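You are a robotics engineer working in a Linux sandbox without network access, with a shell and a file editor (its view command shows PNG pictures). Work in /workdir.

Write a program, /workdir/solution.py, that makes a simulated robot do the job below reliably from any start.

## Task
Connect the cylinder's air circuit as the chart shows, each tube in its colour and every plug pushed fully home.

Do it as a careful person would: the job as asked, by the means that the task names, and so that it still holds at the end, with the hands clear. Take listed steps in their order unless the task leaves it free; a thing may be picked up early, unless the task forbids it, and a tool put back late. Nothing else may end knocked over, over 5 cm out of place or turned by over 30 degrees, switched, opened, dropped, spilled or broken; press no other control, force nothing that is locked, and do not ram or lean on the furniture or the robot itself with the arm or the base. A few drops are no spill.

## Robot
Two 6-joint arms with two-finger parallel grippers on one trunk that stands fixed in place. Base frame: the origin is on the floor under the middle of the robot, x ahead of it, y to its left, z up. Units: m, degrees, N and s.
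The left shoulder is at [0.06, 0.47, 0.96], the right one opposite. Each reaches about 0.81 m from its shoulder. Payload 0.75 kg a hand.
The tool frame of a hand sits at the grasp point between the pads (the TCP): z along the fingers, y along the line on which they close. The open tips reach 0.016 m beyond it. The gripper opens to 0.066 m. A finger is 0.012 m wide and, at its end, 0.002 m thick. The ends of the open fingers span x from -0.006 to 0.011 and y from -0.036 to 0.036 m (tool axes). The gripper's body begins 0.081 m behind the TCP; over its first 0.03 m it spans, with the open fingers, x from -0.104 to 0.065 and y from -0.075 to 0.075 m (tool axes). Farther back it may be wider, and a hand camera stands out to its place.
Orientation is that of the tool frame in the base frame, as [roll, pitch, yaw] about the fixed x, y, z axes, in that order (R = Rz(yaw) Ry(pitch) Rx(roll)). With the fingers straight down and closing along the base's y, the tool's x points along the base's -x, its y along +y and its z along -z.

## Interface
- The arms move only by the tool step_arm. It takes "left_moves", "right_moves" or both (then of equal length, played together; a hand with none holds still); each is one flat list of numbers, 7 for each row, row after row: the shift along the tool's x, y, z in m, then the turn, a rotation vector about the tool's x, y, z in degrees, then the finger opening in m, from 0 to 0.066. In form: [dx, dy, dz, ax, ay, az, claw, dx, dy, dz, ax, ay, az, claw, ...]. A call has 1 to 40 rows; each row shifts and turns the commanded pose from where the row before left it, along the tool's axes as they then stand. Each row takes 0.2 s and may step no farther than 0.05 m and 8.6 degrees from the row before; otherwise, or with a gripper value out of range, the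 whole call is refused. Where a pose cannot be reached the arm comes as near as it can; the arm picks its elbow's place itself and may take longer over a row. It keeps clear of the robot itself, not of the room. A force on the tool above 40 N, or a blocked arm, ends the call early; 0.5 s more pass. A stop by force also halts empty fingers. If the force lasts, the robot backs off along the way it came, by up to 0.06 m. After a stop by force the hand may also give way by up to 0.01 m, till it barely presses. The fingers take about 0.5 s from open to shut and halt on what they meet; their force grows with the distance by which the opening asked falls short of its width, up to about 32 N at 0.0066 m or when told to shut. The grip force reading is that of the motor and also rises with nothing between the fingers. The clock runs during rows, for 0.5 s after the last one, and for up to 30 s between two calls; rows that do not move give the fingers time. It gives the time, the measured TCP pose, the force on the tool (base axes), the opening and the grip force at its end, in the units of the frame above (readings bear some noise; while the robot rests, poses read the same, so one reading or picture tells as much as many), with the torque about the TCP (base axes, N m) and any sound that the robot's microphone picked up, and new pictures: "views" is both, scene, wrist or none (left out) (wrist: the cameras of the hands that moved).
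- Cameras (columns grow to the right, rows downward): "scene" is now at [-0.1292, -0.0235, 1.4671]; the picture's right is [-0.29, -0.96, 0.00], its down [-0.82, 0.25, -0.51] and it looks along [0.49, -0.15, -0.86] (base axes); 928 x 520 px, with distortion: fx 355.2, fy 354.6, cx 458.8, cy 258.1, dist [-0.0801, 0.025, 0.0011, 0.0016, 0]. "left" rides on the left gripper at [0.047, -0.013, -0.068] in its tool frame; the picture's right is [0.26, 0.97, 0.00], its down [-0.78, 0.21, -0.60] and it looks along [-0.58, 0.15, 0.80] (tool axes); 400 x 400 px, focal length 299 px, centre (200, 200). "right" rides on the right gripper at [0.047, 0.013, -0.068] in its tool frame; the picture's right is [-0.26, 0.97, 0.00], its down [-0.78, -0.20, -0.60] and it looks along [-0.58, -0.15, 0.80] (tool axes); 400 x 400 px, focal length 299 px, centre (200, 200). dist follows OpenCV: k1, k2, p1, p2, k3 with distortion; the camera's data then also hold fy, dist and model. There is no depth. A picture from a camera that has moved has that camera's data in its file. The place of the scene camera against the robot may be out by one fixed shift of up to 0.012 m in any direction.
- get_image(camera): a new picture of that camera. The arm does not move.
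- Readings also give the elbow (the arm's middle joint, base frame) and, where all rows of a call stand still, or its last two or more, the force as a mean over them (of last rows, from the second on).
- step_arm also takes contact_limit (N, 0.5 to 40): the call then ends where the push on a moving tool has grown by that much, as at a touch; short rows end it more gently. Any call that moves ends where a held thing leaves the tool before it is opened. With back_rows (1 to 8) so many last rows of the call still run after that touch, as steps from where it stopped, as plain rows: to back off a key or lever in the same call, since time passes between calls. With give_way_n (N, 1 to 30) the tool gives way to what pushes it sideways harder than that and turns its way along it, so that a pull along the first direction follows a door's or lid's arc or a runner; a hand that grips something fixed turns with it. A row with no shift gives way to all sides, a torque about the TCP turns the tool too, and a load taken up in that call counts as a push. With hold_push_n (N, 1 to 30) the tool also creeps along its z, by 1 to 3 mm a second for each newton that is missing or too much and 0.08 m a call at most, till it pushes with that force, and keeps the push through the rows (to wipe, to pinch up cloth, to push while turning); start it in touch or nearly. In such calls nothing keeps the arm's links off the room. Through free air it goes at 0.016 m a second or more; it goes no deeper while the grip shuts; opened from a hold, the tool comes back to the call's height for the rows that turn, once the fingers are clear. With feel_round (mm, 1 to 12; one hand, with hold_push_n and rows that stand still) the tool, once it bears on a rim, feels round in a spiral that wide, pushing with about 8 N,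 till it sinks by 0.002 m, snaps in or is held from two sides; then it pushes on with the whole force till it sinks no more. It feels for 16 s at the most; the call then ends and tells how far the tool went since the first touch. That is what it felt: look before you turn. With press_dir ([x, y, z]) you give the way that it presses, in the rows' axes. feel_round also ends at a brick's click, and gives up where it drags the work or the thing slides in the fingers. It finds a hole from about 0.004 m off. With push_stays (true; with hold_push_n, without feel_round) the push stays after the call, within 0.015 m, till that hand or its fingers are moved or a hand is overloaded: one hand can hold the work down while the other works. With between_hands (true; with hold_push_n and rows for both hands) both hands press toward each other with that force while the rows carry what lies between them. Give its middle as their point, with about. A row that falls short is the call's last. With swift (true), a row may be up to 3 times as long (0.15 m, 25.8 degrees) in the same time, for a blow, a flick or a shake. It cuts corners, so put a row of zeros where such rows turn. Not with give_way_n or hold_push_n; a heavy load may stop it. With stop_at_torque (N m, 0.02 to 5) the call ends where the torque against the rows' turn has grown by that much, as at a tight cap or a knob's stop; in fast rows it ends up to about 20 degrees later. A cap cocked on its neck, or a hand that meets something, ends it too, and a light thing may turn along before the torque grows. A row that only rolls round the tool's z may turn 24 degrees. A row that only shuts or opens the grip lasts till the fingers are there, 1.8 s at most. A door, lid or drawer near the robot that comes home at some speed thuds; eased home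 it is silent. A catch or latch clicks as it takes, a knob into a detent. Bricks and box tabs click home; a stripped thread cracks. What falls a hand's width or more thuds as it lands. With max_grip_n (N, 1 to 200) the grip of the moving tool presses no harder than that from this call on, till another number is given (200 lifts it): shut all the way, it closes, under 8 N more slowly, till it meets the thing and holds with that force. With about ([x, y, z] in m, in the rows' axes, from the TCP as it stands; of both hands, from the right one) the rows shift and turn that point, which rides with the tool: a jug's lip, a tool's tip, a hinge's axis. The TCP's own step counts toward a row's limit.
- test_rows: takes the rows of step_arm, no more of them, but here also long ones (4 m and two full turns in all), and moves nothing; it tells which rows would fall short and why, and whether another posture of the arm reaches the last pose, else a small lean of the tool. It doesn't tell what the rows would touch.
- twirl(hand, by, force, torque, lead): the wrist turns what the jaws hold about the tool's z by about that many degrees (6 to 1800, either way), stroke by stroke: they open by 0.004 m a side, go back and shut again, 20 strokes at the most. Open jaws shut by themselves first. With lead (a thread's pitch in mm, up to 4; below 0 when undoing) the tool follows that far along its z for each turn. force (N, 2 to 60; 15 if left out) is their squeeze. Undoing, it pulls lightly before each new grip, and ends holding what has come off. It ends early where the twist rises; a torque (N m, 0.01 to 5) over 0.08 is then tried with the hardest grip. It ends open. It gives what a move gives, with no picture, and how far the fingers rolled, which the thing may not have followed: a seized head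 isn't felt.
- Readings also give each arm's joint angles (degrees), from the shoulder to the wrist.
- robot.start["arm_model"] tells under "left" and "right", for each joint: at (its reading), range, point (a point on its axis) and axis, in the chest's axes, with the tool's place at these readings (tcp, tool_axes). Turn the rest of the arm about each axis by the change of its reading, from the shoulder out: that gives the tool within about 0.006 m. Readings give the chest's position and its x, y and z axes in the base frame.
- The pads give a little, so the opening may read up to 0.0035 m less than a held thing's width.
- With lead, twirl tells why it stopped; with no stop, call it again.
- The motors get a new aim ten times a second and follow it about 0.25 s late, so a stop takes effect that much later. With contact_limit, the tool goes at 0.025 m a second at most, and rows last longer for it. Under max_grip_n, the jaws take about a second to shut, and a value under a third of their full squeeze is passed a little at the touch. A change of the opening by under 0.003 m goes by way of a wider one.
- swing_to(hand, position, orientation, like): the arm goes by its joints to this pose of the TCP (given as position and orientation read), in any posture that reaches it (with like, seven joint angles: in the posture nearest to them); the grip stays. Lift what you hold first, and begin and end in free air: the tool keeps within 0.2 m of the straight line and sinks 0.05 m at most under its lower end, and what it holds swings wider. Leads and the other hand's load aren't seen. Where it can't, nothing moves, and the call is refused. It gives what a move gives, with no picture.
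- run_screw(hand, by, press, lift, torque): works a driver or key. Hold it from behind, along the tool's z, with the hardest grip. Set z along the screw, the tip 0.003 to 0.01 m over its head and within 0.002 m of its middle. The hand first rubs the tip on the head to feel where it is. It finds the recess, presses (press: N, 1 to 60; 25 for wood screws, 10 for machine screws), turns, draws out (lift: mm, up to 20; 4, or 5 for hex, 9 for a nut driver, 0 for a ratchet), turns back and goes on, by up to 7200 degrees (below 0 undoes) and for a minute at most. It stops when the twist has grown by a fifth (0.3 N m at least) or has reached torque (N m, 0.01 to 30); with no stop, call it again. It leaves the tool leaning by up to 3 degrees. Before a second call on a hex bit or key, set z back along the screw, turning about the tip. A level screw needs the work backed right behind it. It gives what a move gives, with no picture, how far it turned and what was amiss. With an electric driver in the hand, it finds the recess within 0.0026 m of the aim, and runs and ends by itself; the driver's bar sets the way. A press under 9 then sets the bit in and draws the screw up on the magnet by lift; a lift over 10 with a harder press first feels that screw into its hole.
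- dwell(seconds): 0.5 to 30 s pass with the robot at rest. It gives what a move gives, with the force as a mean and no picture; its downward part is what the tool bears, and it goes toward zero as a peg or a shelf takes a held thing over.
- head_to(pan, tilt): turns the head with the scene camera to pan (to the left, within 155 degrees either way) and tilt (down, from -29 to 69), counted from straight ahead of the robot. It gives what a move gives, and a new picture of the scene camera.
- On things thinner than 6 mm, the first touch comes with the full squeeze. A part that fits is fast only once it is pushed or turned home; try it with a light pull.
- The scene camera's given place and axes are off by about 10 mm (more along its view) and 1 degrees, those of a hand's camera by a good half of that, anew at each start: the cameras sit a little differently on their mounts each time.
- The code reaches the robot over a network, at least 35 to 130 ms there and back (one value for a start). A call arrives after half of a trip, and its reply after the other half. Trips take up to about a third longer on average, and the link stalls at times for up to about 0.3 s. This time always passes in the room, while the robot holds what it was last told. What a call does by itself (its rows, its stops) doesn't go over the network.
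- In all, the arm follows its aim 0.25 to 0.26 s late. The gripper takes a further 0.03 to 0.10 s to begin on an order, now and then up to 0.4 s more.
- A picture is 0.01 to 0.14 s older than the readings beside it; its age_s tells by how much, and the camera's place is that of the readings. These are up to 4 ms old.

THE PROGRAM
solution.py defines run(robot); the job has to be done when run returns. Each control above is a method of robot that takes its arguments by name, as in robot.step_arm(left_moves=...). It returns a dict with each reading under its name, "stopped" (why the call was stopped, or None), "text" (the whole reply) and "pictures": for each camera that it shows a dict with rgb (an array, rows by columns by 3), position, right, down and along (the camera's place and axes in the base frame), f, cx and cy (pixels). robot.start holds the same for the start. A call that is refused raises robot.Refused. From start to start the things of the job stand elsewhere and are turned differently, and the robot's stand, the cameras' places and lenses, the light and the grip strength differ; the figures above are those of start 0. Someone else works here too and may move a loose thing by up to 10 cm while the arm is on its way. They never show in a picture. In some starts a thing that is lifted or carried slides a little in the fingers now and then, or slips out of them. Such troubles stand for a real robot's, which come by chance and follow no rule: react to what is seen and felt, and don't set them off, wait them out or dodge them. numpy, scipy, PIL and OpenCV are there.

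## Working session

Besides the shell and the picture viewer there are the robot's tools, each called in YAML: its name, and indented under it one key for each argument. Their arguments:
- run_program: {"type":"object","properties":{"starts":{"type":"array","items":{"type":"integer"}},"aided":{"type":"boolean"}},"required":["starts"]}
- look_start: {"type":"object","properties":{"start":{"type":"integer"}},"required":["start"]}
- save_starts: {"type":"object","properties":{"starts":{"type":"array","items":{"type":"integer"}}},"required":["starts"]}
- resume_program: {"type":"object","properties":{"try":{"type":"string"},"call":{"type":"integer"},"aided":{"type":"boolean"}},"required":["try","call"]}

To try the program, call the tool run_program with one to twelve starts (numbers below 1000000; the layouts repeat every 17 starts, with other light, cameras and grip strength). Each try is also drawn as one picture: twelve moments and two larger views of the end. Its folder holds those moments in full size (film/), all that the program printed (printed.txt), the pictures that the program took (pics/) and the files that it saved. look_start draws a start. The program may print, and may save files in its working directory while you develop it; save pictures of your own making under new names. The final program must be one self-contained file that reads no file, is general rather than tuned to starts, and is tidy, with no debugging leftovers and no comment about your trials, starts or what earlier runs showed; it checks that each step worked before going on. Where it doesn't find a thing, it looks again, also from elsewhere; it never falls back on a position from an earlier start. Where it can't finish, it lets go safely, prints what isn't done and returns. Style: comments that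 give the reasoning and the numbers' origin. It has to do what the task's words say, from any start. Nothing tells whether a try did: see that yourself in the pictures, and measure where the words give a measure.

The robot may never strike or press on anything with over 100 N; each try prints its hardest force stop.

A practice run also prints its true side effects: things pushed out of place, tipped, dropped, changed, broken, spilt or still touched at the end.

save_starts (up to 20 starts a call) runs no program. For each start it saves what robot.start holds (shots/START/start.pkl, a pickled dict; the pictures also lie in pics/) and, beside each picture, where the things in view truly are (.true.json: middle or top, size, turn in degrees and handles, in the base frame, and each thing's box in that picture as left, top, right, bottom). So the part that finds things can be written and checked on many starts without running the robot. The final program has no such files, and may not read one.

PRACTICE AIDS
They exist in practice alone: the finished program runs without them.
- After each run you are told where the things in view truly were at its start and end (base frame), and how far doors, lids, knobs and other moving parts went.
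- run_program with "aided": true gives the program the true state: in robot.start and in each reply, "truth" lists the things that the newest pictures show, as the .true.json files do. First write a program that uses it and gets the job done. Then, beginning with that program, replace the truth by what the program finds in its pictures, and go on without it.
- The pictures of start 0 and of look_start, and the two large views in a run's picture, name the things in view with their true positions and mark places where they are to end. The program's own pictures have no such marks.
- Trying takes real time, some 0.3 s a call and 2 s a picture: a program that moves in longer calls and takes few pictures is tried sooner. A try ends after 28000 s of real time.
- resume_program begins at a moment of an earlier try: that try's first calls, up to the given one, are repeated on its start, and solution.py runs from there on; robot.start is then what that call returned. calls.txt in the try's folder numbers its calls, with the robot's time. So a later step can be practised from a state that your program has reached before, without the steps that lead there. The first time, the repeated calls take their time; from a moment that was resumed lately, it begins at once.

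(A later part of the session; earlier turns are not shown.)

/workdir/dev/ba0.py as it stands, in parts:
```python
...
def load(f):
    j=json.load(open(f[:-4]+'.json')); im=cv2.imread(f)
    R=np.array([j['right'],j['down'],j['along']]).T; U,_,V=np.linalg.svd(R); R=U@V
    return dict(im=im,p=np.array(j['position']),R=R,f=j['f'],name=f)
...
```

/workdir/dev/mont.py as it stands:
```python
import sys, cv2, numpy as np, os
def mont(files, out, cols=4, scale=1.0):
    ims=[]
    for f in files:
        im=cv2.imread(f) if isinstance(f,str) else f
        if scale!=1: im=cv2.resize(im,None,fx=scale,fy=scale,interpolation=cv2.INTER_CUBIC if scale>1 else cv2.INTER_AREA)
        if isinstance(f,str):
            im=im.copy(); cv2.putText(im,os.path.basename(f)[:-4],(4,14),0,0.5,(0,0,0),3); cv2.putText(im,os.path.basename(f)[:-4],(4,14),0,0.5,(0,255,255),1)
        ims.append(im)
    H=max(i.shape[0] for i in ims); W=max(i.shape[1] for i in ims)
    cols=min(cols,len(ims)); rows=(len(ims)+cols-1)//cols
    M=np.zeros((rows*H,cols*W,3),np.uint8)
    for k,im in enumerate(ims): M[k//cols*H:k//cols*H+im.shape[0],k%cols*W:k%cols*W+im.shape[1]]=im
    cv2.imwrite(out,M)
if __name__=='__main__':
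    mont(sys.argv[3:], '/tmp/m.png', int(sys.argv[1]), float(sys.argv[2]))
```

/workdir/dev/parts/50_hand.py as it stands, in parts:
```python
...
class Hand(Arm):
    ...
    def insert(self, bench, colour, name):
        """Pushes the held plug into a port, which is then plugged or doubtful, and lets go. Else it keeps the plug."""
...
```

```bash
cd /workdir; grep -E '^(1[0-9][0-9]|20[0-9]|21[0-9]|3[7-9][0-9]|4[0-9][0-9]|50[0-9]) +(MOVE|held|grasp)' runs/027_start129/dbg.txt | cut -c1-110 | awk '/MOVE|grasp/{print;n=0;next} {n++; if(n%3==1)print}'; cat > /tmp/s6.py <<'E'
import sys; sys.path.insert(0,'/workdir/dev'); from truth import *
A=pickle.load(open('/tmp/A.pkl','rb')); ims=[]
for a in A:
    s=a['s']
    if a['run']=='129' and s['name'] in('M2','M14'):
        im=cv2.imdecode(s['pic']['png'],1)[...,::-1]; f='/tmp/x%d_%s_%s.png'%(s['n'],s['name'],'ok' if a['ok'] else 'no'); cv2.imwrite(f,im); ims.append(f); print(s['n'],a['true'])
os.system('python3 dev/mont.py 3 1.1 '+' '.join(ims))
E
python3 /tmp/s6.py | cut -c1-150
```

```text
101   grasp ('right', 58, False, 0, 0, 0, 0.026, 0.003)
108   held 0.46 gap 0.0115 ahead 3.5 deep 5.3 y -0.3 slant 60 side 3
114   held 0.44 gap 0.0115 ahead 3.5 deep 4.9 y -0.8 slant 59 side 1
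137   held 0.52 gap 0.0115 ahead 2.0 deep 8.2 y -0.1 slant 68 side 0
161   held 0.38 gap 0.0115 ahead 0.0 deep 8.9 y 0.0 slant 73 side 3
186 MOVE red plug in right M2 0.0 ('right', 55, False, 0, 0, 0, 0.026, 0.003) [ -71.7 -223.7  -44.7] None
188   grasp ('right', 55, False, 0, 0, 0, 0.026, 0.003)
200   held 0.52 gap 0.0115 ahead 2.2 deep 5.8 y 0.0 slant 54 side 1
206   held 0.46 gap 0.0115 ahead 1.9 deep 5.2 y 0.0 slant 57 side 1
219 MOVE red lay down left C 11.4 ('left', 105, False, 0, 0, 0, 0.026, 0.003) [155.9 334.3 -44.7] (array([ 34.
371   grasp ('left', 55, False, 0, 0, 0, 0.026, 0.003)
378   held 0.54 gap 0.0122 ahead -0.4 deep 7.7 y -0.1 slant 49 side -0
384   held 0.40 gap 0.0122 ahead 0.3 deep 7.8 y -0.2 slant 56 side -1
407   held 0.56 gap 0.0122 ahead -0.6 deep 7.4 y -0.1 slant 60 side -1
425   held 0.45 gap 0.0118 ahead -1.5 deep 7.7 y -0.0 slant 66 side -1
444   held 0.42 gap 0.0122 ahead -2.6 deep 8.2 y -0.1 slant 71 side -0
466 MOVE yellow lay down left M14 11.1 ('left', 90, False, 0, 0, 0, 0.026, 0.003) [ 90.1 307.6 -44.7] None
468   grasp ('left', 90, False, 0, 0, 0, 0.026, 0.003)
478   held 0.43 gap 0.0115 ahead 1.7 deep 7.5 y 0.2 slant 88 side 1
487 MOVE yellow plug in left M14 6.1 ('left', 66, False, -10, -8, 0, 0.026, 0.003) [ 88.9 340.7 -44.7] None
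489   grasp ('left', 66, False, -20, -8, 0, 0.026, 0.003)
497   held 0.43 gap 0.0115 ahead 4.5 deep 5.3 y -0.1 slant 68 side -1
503   held 0.47 gap 0.0115 ahead 4.6 deep 4.9 y 0.1 slant 69 side -1
121 {'name': 'red tube plug', 'centre': [0.507, -0.061, 0.811], 'size': [0.015, 0.013, 0.039], 'yaw': -78.0, 'tilt': 7, 'foot_top_z': [0.791, 0.832]}
144 {'name': 'red tube plug', 'centre': [0.507, -0.061, 0.811], 'size': [0.015, 0.013, 0.039], 'yaw': -95.0, 'tilt': 4, 'foot_top_z': [0.791, 0.831]}
165 {'name': 'red tube plug', 'centre': [0.51, -0.063, 0.811], 'size': [0.015, 0.013, 0.039], 'yaw': -81.0, 'tilt': 5, 'foot_top_z': [0.791, 0.832]}
208 {'name': 'red tube plug', 'centre': [0.508, -0.06, 0.811], 'size': [0.015, 0.013, 0.039], 'yaw': -63.0, 'tilt': 2, 'foot_top_z': [0.791, 0.831]}
391 {'name': 'yellow tube plug', 'centre': [0.482, 0.024, 0.811], 'size': [0.015, 0.013, 0.039], 'yaw': -35.0, 'tilt': 4, 'foot_top_z': [0.791, 0.831]
409 {'name': 'yellow tube plug', 'centre': [0.48, 0.026, 0.81], 'size': [0.015, 0.013, 0.039], 'yaw': -41.0, 'tilt': 2, 'foot_top_z': [0.79, 0.83]}
428 {'name': 'yellow tube plug', 'centre': [0.481, 0.025, 0.81], 'size': [0.015, 0.013, 0.039], 'yaw': -49.0, 'tilt': 3, 'foot_top_z': [0.79, 0.83]}
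447 {'name': 'yellow tube plug', 'centre': [0.481, 0.026, 0.81], 'size': [0.015, 0.013, 0.039], 'yaw': -46.0, 'tilt': 3, 'foot_top_z': [0.79, 0.83]}
510 {'name': 'yellow tube plug', 'centre': [0.479, 0.027, 0.811], 'size': [0.015, 0.013, 0.039], 'yaw': -84.0, 'tilt': 1, 'foot_top_z': [0.791, 0.831]
```

View /tmp/m.png

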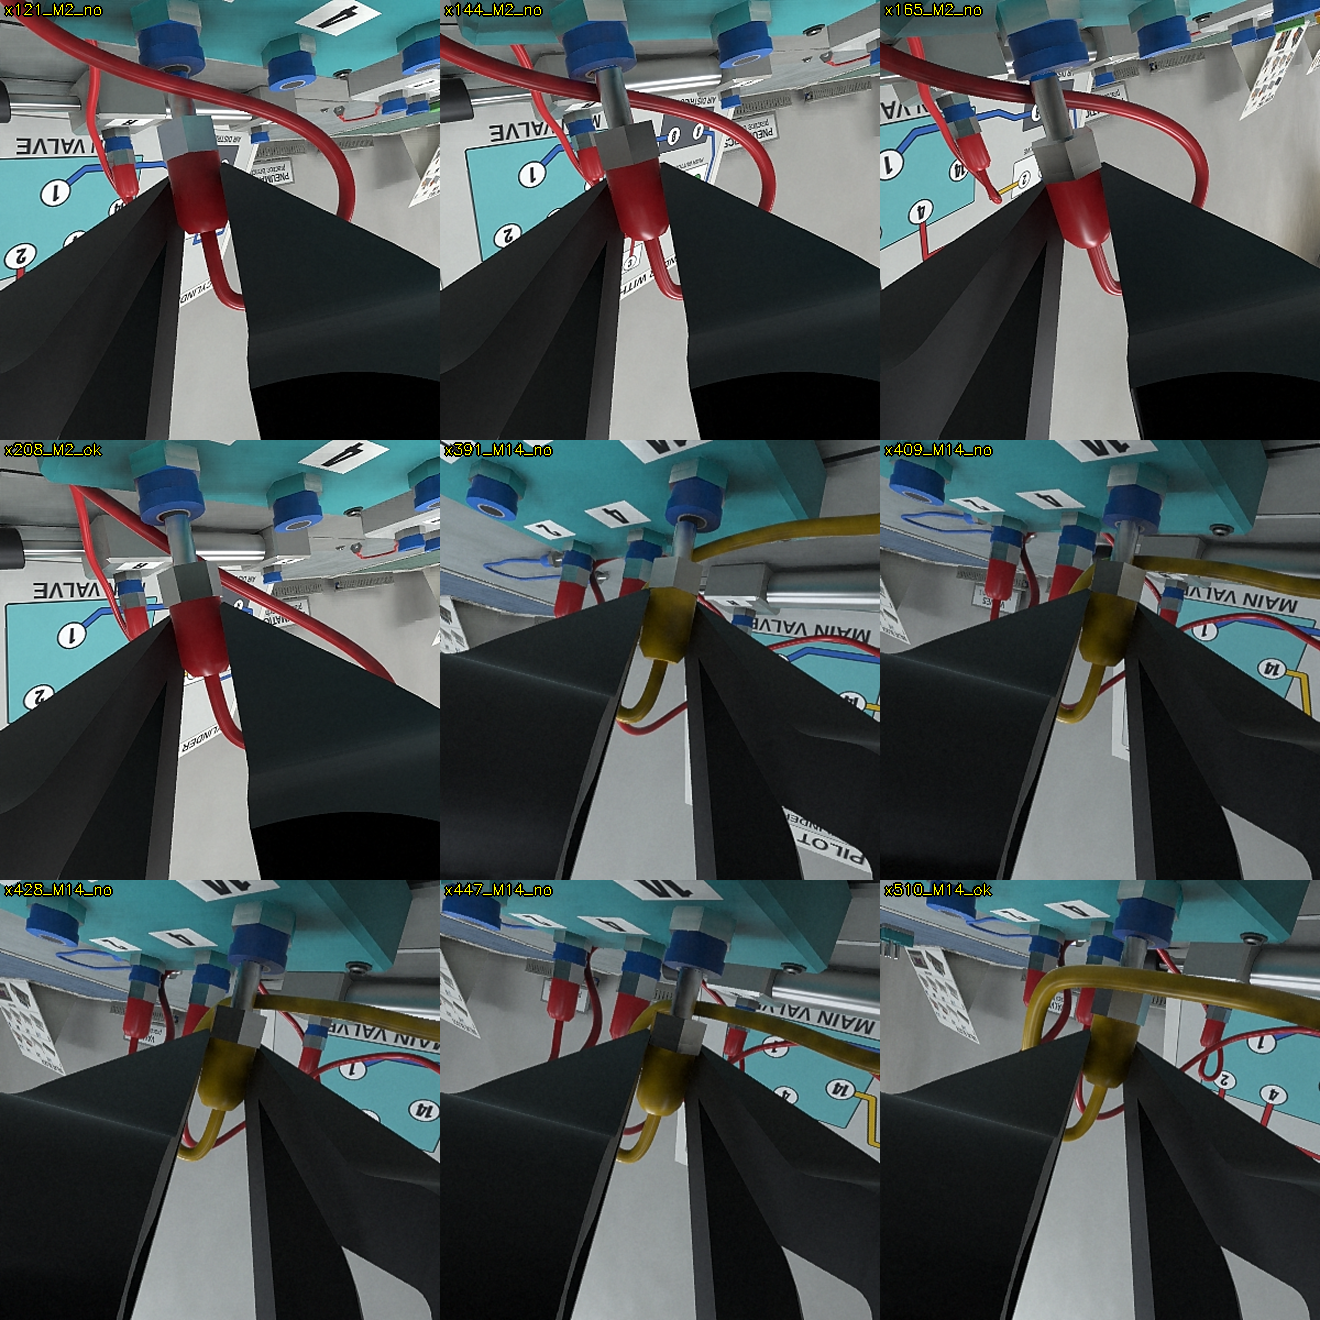

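```bash
cd /workdir; ls; ls dev dev/parts; wc -l dev/parts/*; cat dev/build.sh; cat dev/parts/50_hand.py
```

```text
__pycache__
dev
pics
runs
shots
solution.py
start0
dev:
ba0.py
ba1.py
base0.py
build.sh
devhooks.py
edit.py
exp
ins.py
lib.py
mont.py
names.py
parts
parts_024
parts_026
plot.py
portset.py
pushes.py
tails.py
truth.py

dev/parts:
10_geometry.py
20_arm.py
30_bench.py
35_plan.py
40_vision.py
50_hand.py
60_job.py
   76 dev/parts/10_geometry.py
  275 dev/parts/20_arm.py
  134 dev/parts/30_bench.py
  202 dev/parts/35_plan.py
  405 dev/parts/40_vision.py
  427 dev/parts/50_hand.py
  277 dev/parts/60_job.py
 1796 total
#!/bin/bash
# build.sh dev [experiment.py] | build.sh
cd /workdir/dev
if [ -n "$1" ]; then cat parts/*.py devhooks.py $2 > ../solution.py; else cat parts/*.py | grep -v '#D$' > ../solution.py; fi
python3 -m py_compile ../solution.py
# ---------------------------------------------------------------------------------------------------- The hands

# A port in clear view matches 0.35 to 0.7; what is no port matches up to 0.2.
NO_PORT, LEAST_PORT = 0.2, 0.27
# From right above, a port lies on the picture's border. So it is measured from behind and beside, where it shows
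# whole next to the plug. A tube may hang in the way, so each attempt looks from another place and settles for
# a poorer match. As (behind, outward, above, least match), for the plug's tip.
LOOKOUTS = ((0.035, 0.013, 0.018, 0.38), (0.045, -0.016, 0.026, 0.33),
            (0.03, 0.022, 0.014, 0.3), (0.05, 0, 0.03, LEAST_PORT))
# Both arms reach this point with ease, and a plug that hangs there is above all that stands on the board.
MEETING_POINT = np.array([0.33, 0, 0.88])
# The finger gap reads 11.5 mm on a sleeve, 13.5 on a nut, about 5 on a stem or tube, and under 3 on nothing.
EMPTY_GAP, SLEEVE_GAP, WIDEST_GAP = 0.003, 0.0102, 0.0145


class Hand(Arm):
    """An arm with its camera, and what it can do with a plug."""

    def __init__(self, robot, hand):
        super().__init__(robot, hand)
        self.outward = 1 if hand == "left" else -1
        given = View(robot.start["pictures"][hand])
        self.camera_place, self.camera_axes = (given.place - self.place) @ self.axes, self.axes.T @ given.axes
        # How far the camera truly sits from its given place, and the single estimates of that.
        self.shift, self.shifts = np.zeros(3), [camera_shift(given, self.place, self.axes, self.gap)]
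        # How the board appears to this arm in its plugging posture: shifted by `offset`, turned by `tilt`.
        self.offset, self.tilt = np.zeros(3), NO_TURN
        # The held plug in the tool frame, how it was grasped, and which way it last slid off a port.
        self.held, self.grasp, self.slid = None, None, np.zeros(3)

    def look(self, tilt=NO_TURN):
        """A new view, with a known error of the hand's orientation taken out. It also tells where the hand now is."""
        view = View(self.robot.get_image(camera=self.hand)["pictures"][self.hand])
        self.axes = view.axes @ self.camera_axes.T
        self.place = view.place - self.axes @ self.camera_place
        self.joints = with_wrist_fixed(self.hand, self.joints, self.place)
        if not self.held and len(self.shifts) < 12:
            # Something dark behind a fingertip spoils an estimate, so the one that most others agree with is taken.
            self.shifts.append(camera_shift(view, self.place, self.axes, self.gap))
            self.shift = min(self.shifts, key=lambda one: sum(min(distance(one, o), 0.002) for o in self.shifts))
            dbg('  shift', mm(self.shifts[-1]), mm(self.shift)) #D
        view.place = self.place + tilt.T @ (view.place + view.axes @ self.shift - self.place)
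        view.axes = tilt.T @ view.axes
        return view

    def carry(self, bench, place, axes, height=0.0, step=0.04):
        """Up, across and down to a pose, crossing at `height` or as much higher as clears the bench by 0.02 m."""
        def is_clear(joints):
            return bench.clearance(self.hand, *forward(self.hand, joints)[:2], self.opening) > 0.02

        def plan():
            goal = inverse(self.hand, place, axes, self.joints)
            if goal is None:
                return None
            for level in (height or min(self.place[2], place[2])) + np.arange(0, 0.25, 0.02):
                up = self.path_to(at_height(self.place, max(self.place[2], level)), self.joints, self.joints, step)
                across = self.path_to(at_height(place, max(place[2], level)), goal, up[-1], step)
                if all(map(is_clear, up[-1:] + across[:-1])):
                    break
            return up + across + self.path_to(place, goal, across[-1], ROW_SHIFT / 2)

        return self.pursue(plan)

    def park(self, bench):
        """Out of the scene camera's way, and of the other arm's."""
        place, axes = np.array([0.3, 0.5 * self.outward, 1.1]), leaning(-30 * self.outward, 10)
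        if distance(self.place, place) > 0.03:
            # Down among the plugs there is no room to open wide.
            if self.place[2] > 0.9:
                self.opening = WIDE_OPEN
            if bench:
                self.carry(bench, place, axes, 1.0, 0.048)
            self.swing(inverse(self.hand, place, axes))
            self.set_fingers(WIDE_OPEN)

    def study_fingers(self, openings):
        """Looks at the empty fingers at these openings, and so in front of different things. Gives the last view."""
        for opening in openings:
            self.set_fingers(opening, rows=2)
            view = self.look()
        return view

    def survey(self, bench):
        """Learns where this arm's readings put the board, from nearly its plugging posture. True if it is seen."""
        # Three ports fit any pose; only more than that are a check.
        centre, most = bench.origin + BOARD_MIDDLE, 3
        self.study_fingers((0.045, 0.025))
        for turn in (0, 15, -15):
            azimuth = self.azimuth_to(centre) + turn
            self.carry(bench, centre - heading(azimuth) * 0.17 + UP * 0.13, leaning(azimuth, 25))
            view = self.study_fingers((WIDE_OPEN,) if turn else (0.025, 0.045, WIDE_OPEN))
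            origin, tilt, _ = fit_board(view, bench.origin, self.place, 0.012, 1.5)
            origin, tilt, count = refine_board(view, origin, tilt, self.place)
            dbg('survey', self.hand, 'shift', mm(self.shift), mm(origin - bench.origin), deg(tilt), count) #D
            dbg_pic(view, 'survey', [self.place + tilt @ (origin + p - self.place) for p in PORTS.values()]) #D
            if count > most and distance(origin, bench.origin) < 0.05:
                self.offset, self.tilt, most = origin - bench.origin, tilt, count
            if most > 5:
                break
        return most > 3

    def look_over(self, bench, spot):
        """A view of the bench round a spot, in the board's frame, from this arm's side."""
        azimuth = self.azimuth_to(spot)
        self.carry(bench, spot - heading(azimuth) * 0.16 + UP * 0.18, leaning(azimuth, 5))
        view = self.look(self.tilt)
        view.place = view.place - self.offset
        return view

    def see_lying(self, bench, colour, expected, within):
        """The plug that lies within this distance of an expected one, as this hand sees it; or None."""
        view = self.look()
        plug = find_near(view, colour, bench, expected, within, UP)
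        if plug:
            # A finger that hides part of the sleeve makes it look thin, and so too far off.
            ray = unit(plug.middle - view.place)
            beyond = (plug.middle - expected.middle) @ ray
            if beyond > 0.7 * within:
                return Plug(plug.middle - ray * beyond, plug.tip)
        return plug

    def see_held(self, view, colour, tilt=NO_TURN):
        """Finds the plug between the fingers anew, as it may have slid. False if none is there."""
        axes = tilt.T @ self.axes
        expected = Plug(self.place + axes @ self.held.middle, axes @ self.held.tip)
        for shift, turn in ((0.002, 4), (0.006, 10)):
            plug, match = fit_plug(view, colour, expected, shift, turn)
            dbg('  held %.2f gap %.4f' % (match, self.gap), seat_text(Plug((plug.middle - self.place) @ axes, plug.tip @ axes))) #D
            if match > 0.3:
                self.held = Plug((plug.middle - self.place) @ axes, plug.tip @ axes)
                return True
        dbg_pic(view, 'notheld') #D
        return False

    def grip(self, colour, grasp, lift):
        """Shuts the fingers, lifts, and checks that they hold the plug. Lets go if they do not."""
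        self.grasp, self.held = grasp, seat(grasp.slant, grasp.flipped)
        self.set_fingers(0.0)
        holds = (EMPTY_GAP if grasp.along else SLEEVE_GAP) < self.gap < WIDEST_GAP
        if holds and lift:
            holds = self.follow([self.nearby(self.place + UP * lift)])
        # Held by its stem or tube, a plug is only fetched out, and need not be measured.
        if holds and (grasp.along or self.see_held(self.look(), colour)):
            return True
        dbg('  missed, gap', self.gap) #D
        self.let_go()
        return False

    def let_go(self):
        """Opens a little and draws the fingers back along themselves, then up."""
        self.held = None
        self.set_fingers(GRASP_OPENING)
        back = self.place - self.axes[:, 2] * 0.035 + UP * 0.01
        self.follow([self.nearby(back), self.nearby(back + UP * 0.04)])

    def inspect(self, bench, colour, plug, grasp):
        """Looks at a lying plug from above its grasp; gives it as this hand sees it, or None."""
        place, axes = grasp_pose(plug, grasp._replace(along=0))
        self.opening = 0.05
        if not self.carry(bench, place + UP * 0.07, axes, 0.95):
            return None
        # The errors of the scene camera and of this arm's readings may add up to 0.035 m.
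        return self.see_lying(bench, colour, plug, 0.035)

    def pick(self, bench, colour, plug, grasp):
        """Takes up a plug that this hand has inspected. False, with the hand empty, if that fails."""
        def pose(plug, grasp):
            # Following a tip that is raised by more than 5 degrees would bring the gripper's motor down on the table.
            tip = unit(heading(bearing(plug.tip)) + UP * np.clip(plug.tip[2], -0.26, 0.09))
            return grasp_pose(Plug(plug.middle, tip), grasp)

        # The fingers are wider open for the close look, so as not to hide the sleeve.
        self.opening = 0.033
        place, axes = pose(plug, grasp._replace(along=0))
        plug = self.travel(place + UP * 0.022, axes) and self.see_lying(bench, colour, plug, 0.015)
        if not plug:
            return False
        self.opening, place = grasp.opening, pose(plug, grasp)[0]
        if grasp.opening < GRASP_OPENING:
            self.set_fingers(grasp.opening)
            self.settle(place + UP * 0.02, 0.001, 0.003)
        if self.settle(place + UP * 0.009, 0.001, 0.003):
            self.follow([self.nearby(place)], press=0)
            if self.place[2] > place[2] + 0.001 and self.force[2] < 8:
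                self.follow([self.nearby(place)], press=2)
        dbg('  down', mm(self.place - place), self.force) #D
        # Any higher, and the fingertips would not reach the plug's axis: they have landed on something.
        return self.place[2] < place[2] + 0.007 and not self.reply["stopped"] and self.grip(colour, grasp, 0.025)

    def see_upright(self, bench, colour, plug, azimuth, within, steady):
        """A plug that hangs or stands near this one, or None. It may swing, so it is seen twice within `steady`."""
        for look in range(6):
            view, before = self.look(self.tilt), plug
            plug = find_near(view, colour, bench, before, max(within / (1 + look), 0.015), heading(azimuth))
            if not plug or angle_between(plug.tip, -UP) > 45:
                return None
            if look and distance(plug.middle, before.middle) < steady:
                break
            self.wait(0.8)
        return plug

    def take_upright(self, bench, colour, plug, azimuth, slant, stages):
        """Grips a plug that hangs or stands tip down. `stages` are (distance to look from, how far off it may be)."""
        ahead = heading(azimuth)
        for stage, (short, within) in enumerate(stages):
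            axes = leaning(azimuth, slant + np.degrees(np.arcsin(-plug.tip @ ahead)))
            place, axes = plug.middle - axes @ seat(slant).middle + (UP * 0.3 - ahead) * short, self.tilt @ axes
            arrived = self.travel(place, axes, 0.015) if stage else self.carry(bench, place, axes)
            plug = arrived and self.see_upright(bench, colour, plug, azimuth, within, 0.002 + short / 20)
            if not plug:
                return False
        place = plug.middle - self.tilt.T @ self.axes @ seat(slant).middle
        return self.settle(place, 0.001, 0.001) and self.grip(colour, Grasp(0, self.hand, slant), 0)

    def to_tip(self, axes):
        """From the TCP to the held plug's tip, when the tool's axes read so."""
        return self.tilt.T @ axes @ (self.held.middle + self.held.tip * TIP)

    def tip_place(self):
        return self.place + self.to_tip(self.axes)

    def slant(self):
        return np.degrees(np.arctan2(self.held.tip[0], self.held.tip[2]))

    def holds_well(self):
        """Whether the plug still sits so that it can be plugged in: within 8 degrees of the ways that are planned."""
        return self.gap > 0.008 and self.slant() < max(PLUGGING_SLANTS) + 8 and abs(self.held.tip[1]) < 0.14

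    def plugging_axes(self, azimuth, dip=0):
        """Tool axes with the held plug pointing down, or the hand dipped from that by some degrees."""
        return self.tilt @ leaning(azimuth, self.slant() - dip)

    def hang(self, bench, point):
        """Lifts the whole tube, brings its free plug to hang at this point, and lets its swinging die down."""
        place, azimuth = hanging_pose(self.hand, point)
        done = self.carry(bench, place, self.plugging_axes(azimuth), 1.15)
        self.wait(2)
        return done

    def take_over(self, bench, colour, giver):
        """Takes the free plug of the tube that the other hand holds, in mid-air, and then the whole tube."""
        azimuth, stages = self.azimuth_to(MEETING_POINT), ((0.13, 0.12), (0.04, 0.03), (0, 0.02))
        if not giver.hang(bench, MEETING_POINT):
            return False
        if not self.take_upright(bench, colour, Plug(MEETING_POINT, -UP), azimuth, 53, stages):
            return False
        # The hands now change heights, so that the plug which is let go already hangs from its tube.
        if self.travel(at_height(self.place - heading(azimuth) * 0.08, 1.17), self.axes):
            giver.travel(at_height(giver.place, 0.925), giver.axes)
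        if self.gap < EMPTY_GAP:
            self.let_go()
            return False
        giver.let_go()
        giver.park(bench)
        return True

    def lay_tail(self, bench, site, port):
        """Sets the tube's free plug down beyond a site, from where it then trails toward the port."""
        midway = at_height(0.45 * landing(site) + 0.55 * port, 0.96)
        axes = self.plugging_axes(self.azimuth_to(midway))
        return self.hang(bench, over_landing(site)) and self.travel(midway, axes, 0.015)

    def lay_at(self, bench, site, grasp, height):
        """Lowers the held plug onto a site. It comes from behind, so that its tube trails. True if it got there."""
        place, axes = grasp_pose(site, grasp)
        starts = [place - site.tip * back + UP * (0.07 + back / 2) for back in (0.1, 0.05, 0)]
        above = next((point for point in starts if within_reach(self.hand, point, axes)), starts[-1])
        if not (self.carry(bench, above, axes, height) and self.travel(place + UP * 0.02, axes)):
            return False
        self.follow([self.nearby(place + UP * 0.004)])
        return True

    def put_down(self, bench, anchor, ways):
        """Lays the held plug where it is well grasped in one of these ways, or else where this hand gets it again."""
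        way = Way(0, self.hand, self.grasp.slant, self.grasp.flipped)
        for wanted in (ways, ways_of(self.hand, CARRYING_WAYS)):
            _, site = laying_site(bench, resting_sites(bench, anchor, wanted), way) or (0, None)
            dbg('  put down', site and (mm(site.middle - bench.origin)[:2], round(bearing(site.tip))), self.gap) #D
            # A loose tube is lifted clear of the board; one that is plugged in would not reach so high.
            if site and self.gap > EMPTY_GAP and self.lay_at(bench, site, Grasp(*way), 0.88 if anchor else 1.1):
                break
        self.let_go()

    def lookout(self, bench, name, azimuth, step, row):
        """Place of the held plug's tip, and dip of the hand, to see a port from a `step` off it (ahead, left, up).

        The tip keeps above whatever stands there. As far as the arm allows, the hand dips until the port
        is `row` pixels inside the picture, whose middle is row 200 at a focal length of 299.
        """
        point = bench.port(name) + rot_z(azimuth) @ step
        point[2] = max(point[2], bench.height(point, 0.012) + 0.006)
        point, port, chosen = point + self.offset, bench.port(name) + self.offset, 0
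        for dip in range(0, 19, 3):
            axes = self.plugging_axes(azimuth, dip)
            place, chosen_axes = point - self.to_tip(axes), self.tilt.T @ axes
            if not within_reach(self.hand, place, axes):
                break
            chosen, camera = dip, place + chosen_axes @ (self.camera_place + self.camera_axes @ self.shift)
            _, down, along = (port - camera) @ chosen_axes @ self.camera_axes
            if down / along > (row - 200) / 299:
                break
        return point, chosen

    def move_tip(self, azimuth, target, dip):
        """Brings the held plug's tip to a place close by, pointing straight down but for the hand's dip."""
        def plan():
            turn = np.cross(self.tilt.T @ self.axes @ self.held.tip, rot_z(azimuth) @ rot_y(dip) @ -UP)
            return [self.nearby(target - rot_about(turn) @ self.to_tip(self.axes), turn)]

        return self.pursue(plan)

    def see_port(self, bench, colour, name, spread, depth, best):
        """Looks at the held plug and the port, and corrects the board's offset by it. Gives the best match so far."""
        view, expected = self.look(self.tilt), bench.port(name) + self.offset
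        if not self.see_held(view, colour, self.tilt):
            return best
        port, match = fit_port(view, expected, spread, depth, name)
        dbg_state(self, 'port', port, view, name=name, match=match, expected=expected, colour=colour) #D
        dbg('  port', name, '%.2f' % match, mm(port - bench.port(name) - self.offset), 'tip', mm(self.tip_place() - port), 'tilt', (mm(self.tilt.T @ self.axes @ self.held.tip)[:2] * 0.057).round(1)) #D
        dbg_pic(view, 'port' + name, [port + heading(a) * 0.0075 for a in range(0, 360, 30)], [self.tip_place()]) #D
        if match < LEAST_PORT:
            return best
        # A partly hidden port still shows its direction well, but not its distance.
        best, ray = max(best, match), unit(port - view.place)
        trust = ((match - NO_PORT) / (best - NO_PORT)) ** 2
        self.offset = port - bench.port(name) - ray * (ray @ (port - expected)) * (1 - trust)
        return best

    def insert(self, bench, colour, name):
        """Pushes the held plug into a port, which is then plugged or doubtful, and lets go. Else it keeps the plug."""
        azimuth, best = approach(bench, self.hand, name, max(self.grasp.slant, self.slant() - 5)), 0
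        self.slid = np.zeros(3)
        for behind, aside, above, least in LOOKOUTS:
            if azimuth is None or not self.holds_well():
                return
            point, dip = self.lookout(bench, name, azimuth, [-behind, aside * self.outward, above], 50)
            axes = self.plugging_axes(azimuth, dip)
            if not self.carry(bench, point - self.to_tip(axes), axes, 0.86):
                return
            # From the survey's posture to this one, the arm's error may have changed by 20 mm.
            best = self.see_port(bench, colour, name, *((0.004, 0.006) if best else (0.013, 0.01)), best)
            closer = self.lookout(bench, name, azimuth, [-0.018, aside * self.outward, 0.007], 32)
            if not (best and self.holds_well() and self.move_tip(azimuth, *closer)):
                continue
            best = self.see_port(bench, colour, name, 0.002, 0.004, best)
            if best < least or not self.move_tip(azimuth, bench.port(name) + self.offset + UP * 0.006, 0):
                continue
            self.see_port(bench, colour, name, 0.0015, 0.0002, best)
            # A plug that has slipped out of the fingers here may have been left standing in the port.
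            if (self.find_bore(bench.port(name) + self.offset) and self.push_home()) or self.gap < EMPTY_GAP:
                dbg_state(self, 'seated', bench.port(name) + self.offset) #D
                (bench.plugged if self.snapped else bench.doubtful).add(name)
                self.let_go()
                return

    def find_bore(self, port):
        """From just above a port, lowers the held plug's stem into its bore. If it misses, rises and gives False."""
        # If the stem slid off the collar before, it had been set down too far that way.
        place, self.snapped = port - self.slid * 0.002 - self.to_tip(self.axes), False
        self.settle(place + UP * 0.004)
        dbg('  settled', mm(self.tip_place() - port)) #D
        self.follow([self.nearby(place - UP * 0.006)], press=0)
        dbg('  touch', mm(self.tip_place() - port), self.force) #D
        dbg_state(self, 'touch', port) #D
        touch = (self.tip_place() - port)[2]
        if touch > -0.004:
            self.feel_round()
            dbg('  felt', mm(self.tip_place() - port), self.force, (self.reply['stopped'] or '')[28:60]) #D
        # In the bore, the tip reads within 1 mm to the side and, as the arm yields, 2.5 +- 2 mm ahead. What
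        # sinks three or four times as far out has slid down beside the port.
        miss = self.tip_place() - port
        ahead, aside, height = miss @ rot_z(bearing(self.axes[:, 2]))
        sunk, centred = height < max(touch, -0.001) - 0.003, abs(ahead - 0.0025) < 0.007 and abs(aside) < 0.005
        if self.snapped or (sunk and centred):
            return True
        self.slid = heading(bearing(miss)) * (not centred)
        return not self.draw_up()

    def draw_up(self):
        """Pulls the held plug up, rocking it, until its stem is clear of a bore. False if it stays fast."""
        lever, low = self.to_tip(self.axes), self.place[2]
        for force in (3, 6, 9, 12):
            self.bear(-force, lever, 6)
            dbg('  pull', force, mm(self.place[2] - low), (self.force @ rot_z(bearing(self.axes[:, 2]))).round(1)) #D
            if self.place[2] > low + STEM:
                self.resume()
                self.follow([self.nearby(at_height(self.place, low + 0.045))])
                if not self.command_known:
                    self.swing(self.wanted)
                return True
        return False

    def push_home(self):
        """Pushes the held plug, which stands in a bore, until it snaps; else draws it out. True if it stays in."""
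        lever = self.to_tip(self.axes)
        z0 = self.place.copy() #D

        def push(*steps):
            for force, sway in steps:
                if not self.snapped:
                    self.bear(force, lever, sway)
                    dbg('  bear', force, sway, mm((self.place - z0) @ rot_z(bearing(self.axes[:, 2]))), (self.force @ rot_z(bearing(self.axes[:, 2]))).round(1)) #D

        # The latch takes about 10 N. A plug that needs more is bound by a side force, which swaying frees.
        # Above 18 N it starts to slide in the fingers, so that is kept for one that will not come out either.
        push((9, 0), (12, 0), (12, 9), (15, 9), (18, 9))
        if not self.snapped and self.draw_up():
            return False
        push((12, 9), (17, 9), (22, 6))
        self.bear(0, lever)
        self.resume()
        return True

    def push_again(self, bench, colour, name, slant):
        """Grips a doubtful plug where it stands. If it now snaps, or again cannot be drawn out, it is home."""
        plug = Plug(bench.port(name) + self.offset + UP * (TIP - STEM + 0.002), -UP)
        azimuth = approach(bench, self.hand, name, slant)
        self.opening, self.snapped = GRASP_OPENING, False
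        if not self.take_upright(bench, colour, plug, azimuth, slant, ((0.035, 0.02), (0.01, 0.012))):
            return
        if self.push_home():
            bench.plugged.add(name)
            self.let_go()
        else:
            self.insert(bench, colour, name)
```

```bash
cd /workdir; cat dev/parts/10_geometry.py dev/parts/20_arm.py
```

```text
"""Connects the cylinder's air circuit: five tubes, each plug pushed into its port until it snaps.

The scene camera finds the board, the chart and the loose plugs. Neither it nor the arms' readings are exact
enough for a 6 mm bore. So a hand's camera measures each plug before and after the grasp, the plug is steered to
its port in that same camera's pictures, and the last millimetre is found by feel.

A tube's first plug is carried so that its other plug comes to lie where it can be grasped well. A plug that lies
badly for the arm that reaches its port is first handed over in mid-air, or laid down elsewhere. After each step
the bench is looked at anew, and what has not worked is tried in another way.

Units are m, degrees and N, in the base frame unless stated. Costs have no unit; they only rank choices.
"""

from collections import namedtuple
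from itertools import product

import cv2
import numpy as np
from scipy.optimize import least_squares
from scipy.spatial.transform import Rotation

# ---------------------------------------------------------------------------------------------------- Geometry

UP = np.array([0.0, 0.0, 1.0])
NO_TURN = np.eye(3)


def unit(v):
    return v / np.linalg.norm(v, axis=-1, keepdims=True)


def distance(a, b):
    return np.linalg.norm(a - b)


def rot_y(degrees):
    c, s = np.cos(np.radians(degrees)), np.sin(np.radians(degrees))
    return np.array([[c, 0, s], [0, 1, 0], [-s, 0, c]])


def rot_z(degrees):
    c, s = np.cos(np.radians(degrees)), np.sin(np.radians(degrees))
    return np.array([[c, -s, 0], [s, c, 0], [0, 0, 1]])


def rot_about(vector):
    """Rotation matrix of a rotation vector in radians."""
    return cv2.Rodrigues(np.asarray(vector, float))[0]


def rot_vector(matrix):
    """Rotation vector, in radians, of a rotation matrix."""
    return cv2.Rodrigues(matrix)[0].ravel()


def bearing(v):
    return np.degrees(np.arctan2(v[1], v[0]))


def heading(degrees):
    return rot_z(degrees)[:, 0]


def at_height(point, height):
    return np.r_[point[:2], height]


def angle_between(a, b):
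    return np.degrees(np.arccos(np.clip(unit(a) @ unit(b), -1, 1)))


def leaning(azimuth, lean):
    """Tool axes with the fingers leaning from straight down toward an azimuth, camera underneath."""
    return rot_z(azimuth) @ rot_y(180 - lean)


# ---------------------------------------------------------------------------------------------------- The arms

# Link lengths and joint ranges, from robot.start["arm_model"]; its third joint is fixed and left out.
UPPER_ARM, ELBOW_CRANK, FOREARM, WRIST_TO_TCP = 0.3059, 11.31, 0.300, 0.1997
SHOULDER = {"left": np.array([0.06, 0.47, 0.96]), "right": np.array([0.06, -0.47, 0.96])}
MIRROR = {"left": np.array([-1, 1, 1, -1, 1, -1]), "right": np.ones(6)}
JOINT_LOW = np.array([-170, -98, 24, -168, -100, -170])
JOINT_HIGH = np.array([170, 67, 168, 168, 121, 170])
# How stiff the joints are, in N m per radian: the ratio of their torque to their lag behind the aim.
STIFFNESS = np.array([290, 230, 200, 40, 140, 40.0])
# Just under what step_arm allows for a row, and the most rows in a call.
ROW_SHIFT, ROW_TURN, MOST_ROWS = 0.049, 8.5, 40
WIDE_OPEN = 0.066


def forward(hand, joints):
    """TCP, tool axes and wrist at these joint angles."""
    q = joints * MIRROR[hand]
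    axes = rot_z(q[0])
    elbow = SHOULDER[hand] + (axes @ rot_y(q[1] + ELBOW_CRANK))[:, 2] * UPPER_ARM
    axes = axes @ rot_y(q[1] + q[2])
    wrist = elbow + axes[:, 2] * FOREARM
    axes = axes @ rot_z(q[3]) @ rot_y(q[4]) @ rot_z(q[5])
    return wrist + axes[:, 2] * WRIST_TO_TCP, axes, wrist


def inverse(hand, place, axes, near=None):
    """Joint angles for a pose, of the two wrist postures the one nearer to `near`; None if out of reach."""
    reach = place - axes[:, 2] * WRIST_TO_TCP - SHOULDER[hand]
    d = np.linalg.norm(reach)
    if not 0.05 < d < UPPER_ARM + FOREARM:
        return None
    bend = np.degrees(np.arccos((d * d - UPPER_ARM**2 - FOREARM**2) / (2 * UPPER_ARM * FOREARM)))
    rise = np.degrees(np.arccos(reach[2] / d) - np.arccos((d * d + UPPER_ARM**2 - FOREARM**2) / (2 * d * UPPER_ARM)))
    m = (rot_z(bearing(reach)) @ rot_y(rise + bend)).T @ axes
    roll, pitch = bearing(m[:, 2]), np.degrees(np.arccos(np.clip(m[2, 2], -1, 1)))
    spin = bearing(((rot_z(roll) @ rot_y(pitch)).T @ m)[:, 0])
    found = []
    for wrist in ((roll, pitch, spin), (roll + 180, -pitch, spin + 180)):
        q = np.array([bearing(reach), rise - ELBOW_CRANK, bend + ELBOW_CRANK, *wrist]) * MIRROR[hand]
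        q[3:] = (q[3:] + 180) % 360 - 180
        if np.all((JOINT_LOW <= q) & (q <= JOINT_HIGH)):
            found.append(q)
    near = np.zeros(6) if near is None else near
    return min(found, key=lambda q: np.abs(q - near)[3:].sum() + abs(q[3]), default=None)


def jacobian(hand, joints):
    """Shift of the TCP (rows 0-2) and turn of the tool (rows 3-5) for each radian of each joint."""
    place, axes, _ = forward(hand, joints)
    columns = []
    for step in np.eye(6) * 0.01:
        p, a, _ = forward(hand, joints + step)
        columns.append(np.r_[p - place, rot_vector(a @ axes.T)] / np.radians(0.01))
    return np.array(columns).T


def with_wrist_fixed(hand, joints, place):
    """These joint angles with the first three changed so that the TCP is at `place`."""
    q = joints.copy()
    for _ in range(12):
        miss = place - forward(hand, q)[0]
        if np.linalg.norm(miss) < 1e-5:
            break
        q[:3] += np.clip(np.degrees(np.linalg.lstsq(jacobian(hand, q)[:3, :3], miss, rcond=0.02)[0]), -8, 8)
        q = np.clip(q, JOINT_LOW, JOINT_HIGH)
    return q


class Arm:
    """One arm, moved by its joints so that their friction and give can be allowed for.

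    A joint only starts to turn once its aim leads it by the friction's dead band. So each aim
    is the wanted angle, plus that lead toward the side the joint is to turn to, plus a bias
    (sag and the like) that is learned from where each free move came to rest.
    """

    def __init__(self, robot, hand):
        self.robot, self.hand = robot, hand
        self.bias, self.side = np.zeros(6), np.zeros(6)
        # A plug snaps as it latches, and pops if it is torn out again.
        self.snapped = self.popped = False
        self.wanted = self.joint_readings(robot.start)
        self.read(robot.start)
        self.opening = self.gap
        self.command, self.aim, self.command_known = (self.place, self.axes), self.joints, True

    def joint_readings(self, reply):
        return np.delete(reply[self.hand + "_joint angles"], 2).astype(float)

    def read(self, reply):
        hand, self.reply = self.hand, reply
        self.snapped |= "snap" in str(reply.get("heard"))
        self.popped |= "pop" in str(reply.get("heard"))
        self.place = np.array(reply[hand + "_position"])
        self.axes = Rotation.from_euler("xyz", reply[hand + "_orientation"], degrees=True).as_matrix()
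        self.gap = reply[hand + "_finger_gap"]
        self.force, self.moment = np.array(reply[hand + "_force"]), np.array(reply[hand + "_moment"])
        q = self.joint_readings(reply)
        # With the wrist nearly straight its two roll joints trade angles freely; that is no error.
        if np.abs(q - self.wanted)[[3, 5]].max() < 15:
            q[[3, 5]] = self.wanted[[3, 5]]
        # The joint readings are rounded to 0.1 degrees, 1 mm at the hand; the TCP's reading is finer.
        self.joints = with_wrist_fixed(hand, q, self.place)

    def azimuth_to(self, point):
        return bearing(point - SHOULDER[self.hand])

    def dead_band(self, joints):
        """Lag at which each joint starts to turn, in degrees; the shoulder's grows with the arm's weight on it."""
        lever = np.linalg.norm((forward(self.hand, joints)[2] - SHOULDER[self.hand])[:2])
        return np.array([0.1, 2.1 * lever, 0.25, 0.0, 0.15, 0.0])

    def send(self, aims):
        """Plays joint aims as rows of step_arm; False if the robot stopped early.

        The robot rounds rows to 0.1 mm and 0.01 degrees. They are rounded here first, so that
        the commanded pose, from which each row starts, stays known.
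        """
        rows = []
        place, axes = self.command
        for aim in aims:
            goal, goal_axes, _ = forward(self.hand, aim)
            angle = np.degrees(np.linalg.norm(rot_vector(axes.T @ goal_axes)))
            for to_go in range(int(1 + max(distance(goal, place) / ROW_SHIFT, angle / ROW_TURN)), 0, -1):
                shift = np.round((goal - place) @ axes / to_go, 4)
                turn = np.round(np.degrees(rot_vector(axes.T @ goal_axes)) / to_go, 2)
                rows.append([*shift, *turn, self.opening])
                place, axes = place + axes @ shift, axes @ rot_about(np.radians(turn))
        self.command, self.aim = (place, axes), aims[-1]
        for first in range(0, len(rows), MOST_ROWS):
            moves = [float(x) for row in rows[first:first + MOST_ROWS] for x in row]
            self.read(self.robot.step_arm(**{self.hand + "_moves": moves}))
            if self.reply["stopped"] or "out of reach" in self.reply["text"]:
                self.rest()
                return False
        return True

    def set_fingers(self, opening, rows=1):
        self.opening = opening
        self.send([self.aim] * rows)

    def wait(self, seconds):
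        self.read(self.robot.dwell(seconds=seconds))

    def rest(self):
        """After a move that the robot ended by itself, its command is where the hand is."""
        self.wanted = self.joint_readings(self.reply)
        self.command, self.aim = (self.place, self.axes), self.joints

    def feel_round(self):
        """Lets the robot feel for a hole under the hand. If that ends without a stop, the command is left unknown."""
        moves = {self.hand + "_moves": [0, 0, 0, 0, 0, 0, self.opening] * 5}
        down = -UP @ self.command[1]
        self.read(self.robot.step_arm(**moves, hold_push_n=5, feel_round=4, press_dir=down.tolist()))
        self.rest()
        self.command_known = bool(self.reply["stopped"])

    def resume(self):
        """Takes up free movement from where the hand is. An unknown command is guessed, until a swing sets it."""
        self.wanted = self.joints
        if not self.command_known:
            self.aim = self.joints + self.bias
            self.command = forward(self.hand, self.aim)[:2]

    def swing(self, joints):
        """Goes to these joint angles by an absolute command, which also clears what error the rows have summed up."""
        place, axes, _ = forward(self.hand, joints + self.bias)
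        orientation = Rotation.from_matrix(axes).as_euler("xyz", degrees=True)
        try:
            reply = self.robot.swing_to(hand=self.hand, position=place.tolist(), orientation=orientation.tolist(),
                                        like=np.insert(joints, 2, 0).tolist())
        except self.robot.Refused:
            return
        self.wanted = joints
        self.read(reply)
        self.command, self.aim, self.command_known = (place, axes), joints + self.bias, True
        if reply["stopped"]:
            self.rest()

    def follow(self, path, press=None):
        """Moves through joint angles. With `press` (N) the hand may meet something, and bears down on it that hard."""
        aims, anchor = [], self.joints.copy()
        for q in path:
            # Steps that move the hand by less than about 0.5 mm are not worth reversing a joint for.
            turning = np.abs(q - anchor) > [0.03, 0.12, 0.06, 0.1, 0.1, 0.1]
            self.side[turning] = np.sign(q - anchor)[turning]
            anchor[turning] = q[turning]
            aims.append(q + self.bias + self.side * self.dead_band(q))
        if press:
            aims[-1] = aims[-1] - np.degrees(jacobian(self.hand, path[-1])[2] * press / STIFFNESS)
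        self.wanted = path[-1]
        done = self.send(aims)
        if done and press is None and self.command_known:
            self.bias = np.clip(self.bias + (self.wanted - self.joints) * [1, 1, 1, 0, 0.5, 0], -3, 3)
        return done

    def bear(self, upward, lever, sway=0.0):
        """Shifts the aim so that the hand, touching at `lever` from the TCP, is pushed up with this force.

        The arm is far stiffer along its reach than up and down, so an aim that merely lies lower would
        also push sideways. Friction still leaves some 8 N of side force unknown; a sideways push
        of `sway` N that goes round twice passes through the point where there is none.
        """
        j = jacobian(self.hand, self.joints)

        def lead(force, moment):
            return np.degrees(j.T @ np.r_[force, moment] / STIFFNESS)

        turning = np.linalg.solve(j[:3, :3], -UP) * np.sign(upward)
        friction = np.r_[np.tanh(2 * turning), 0, 0, 0] * self.dead_band(self.joints)
        centre = self.aim + friction + lead(self.force - UP * upward, self.moment - np.cross(lever, UP * upward))
        # The circle swells and dies away, and is narrower across the arm, where there is less friction.
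        reach = rot_z(self.azimuth_to(self.place))
        circle = [reach @ (heading(60 * i) * [1, 0.6, 0]) * sway * min(1, i / 2, (14 - i) / 3)
                  for i in range(15 if sway else 1)]
        return self.send([centre + lead(force, np.cross(lever, force)) for force in circle])

    def path_to(self, place, goal, start, step):
        """Joint path on which the TCP goes straight to `place` while the wrist turns evenly to its angles in `goal`."""
        q, path = start, []
        begin, wrist = forward(self.hand, start)[0], start[3:].copy()
        n = int(1 + max(distance(place, begin) / step, distance(goal[3:], wrist) / 6))
        for i in range(1, n + 1):
            q = np.r_[q[:3], wrist + (goal[3:] - wrist) * i / n]
            q = with_wrist_fixed(self.hand, q, begin + (place - begin) * i / n)
            path.append(q)
        return path

    def pursue(self, plan):
        """Follows the path that `plan` gives, planning anew if the robot breaks off where the wrist is straight."""
        for _ in range(5):
            path = plan()
            if path and self.follow(path):
                return True
            if not path or self.reply["stopped"]:
                break
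        return False

    def travel(self, place, axes, step=0.025):
        """Straight to a pose, by `step` a row. False if it is not reached."""
        def plan():
            goal = inverse(self.hand, place, axes, self.joints)
            return None if goal is None else self.path_to(place, goal, self.joints, step)

        return self.pursue(plan)

    def nearby(self, place, turn=(0, 0, 0)):
        """Joint angles for a place close by, with the tool turned a little from how it was last wanted.

        The solution is damped and cares little for yaw, as the wrist is often nearly straight, where it cannot yaw.
        """
        q, weights = self.wanted.copy(), np.array([1, 1, 1, 0.1, 0.1, 0.02])
        axes = rot_about(turn) @ forward(self.hand, q)[1]
        for _ in range(3):
            j = jacobian(self.hand, q) * weights[:, None]
            p, a, _ = forward(self.hand, q)
            miss = np.r_[place - p, rot_vector(axes @ a.T)] * weights
            q += np.degrees(np.linalg.solve(j.T @ j + 0.02**2 * np.eye(6), j.T @ miss))
        return with_wrist_fixed(self.hand, np.clip(q, JOINT_LOW, JOINT_HIGH), place)

    def settle(self, place, across=0.0007, height=0.0015):
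        """Small moves until the TCP reads within these distances of `place`. False if the hand runs into something."""
        for _ in range(5):
            miss = place - self.place
            if np.hypot(*miss[:2]) < across and abs(miss[2]) < height:
                break
            # Reversing the shoulder for a small error of height would spoil more than it mends.
            self.follow([self.nearby(place - UP * miss[2] * (abs(miss[2]) < height))])
            # Friction alone reads as up to 15 N.
            if self.reply["stopped"] or self.force[2] > 15:
                return False
        return True
```

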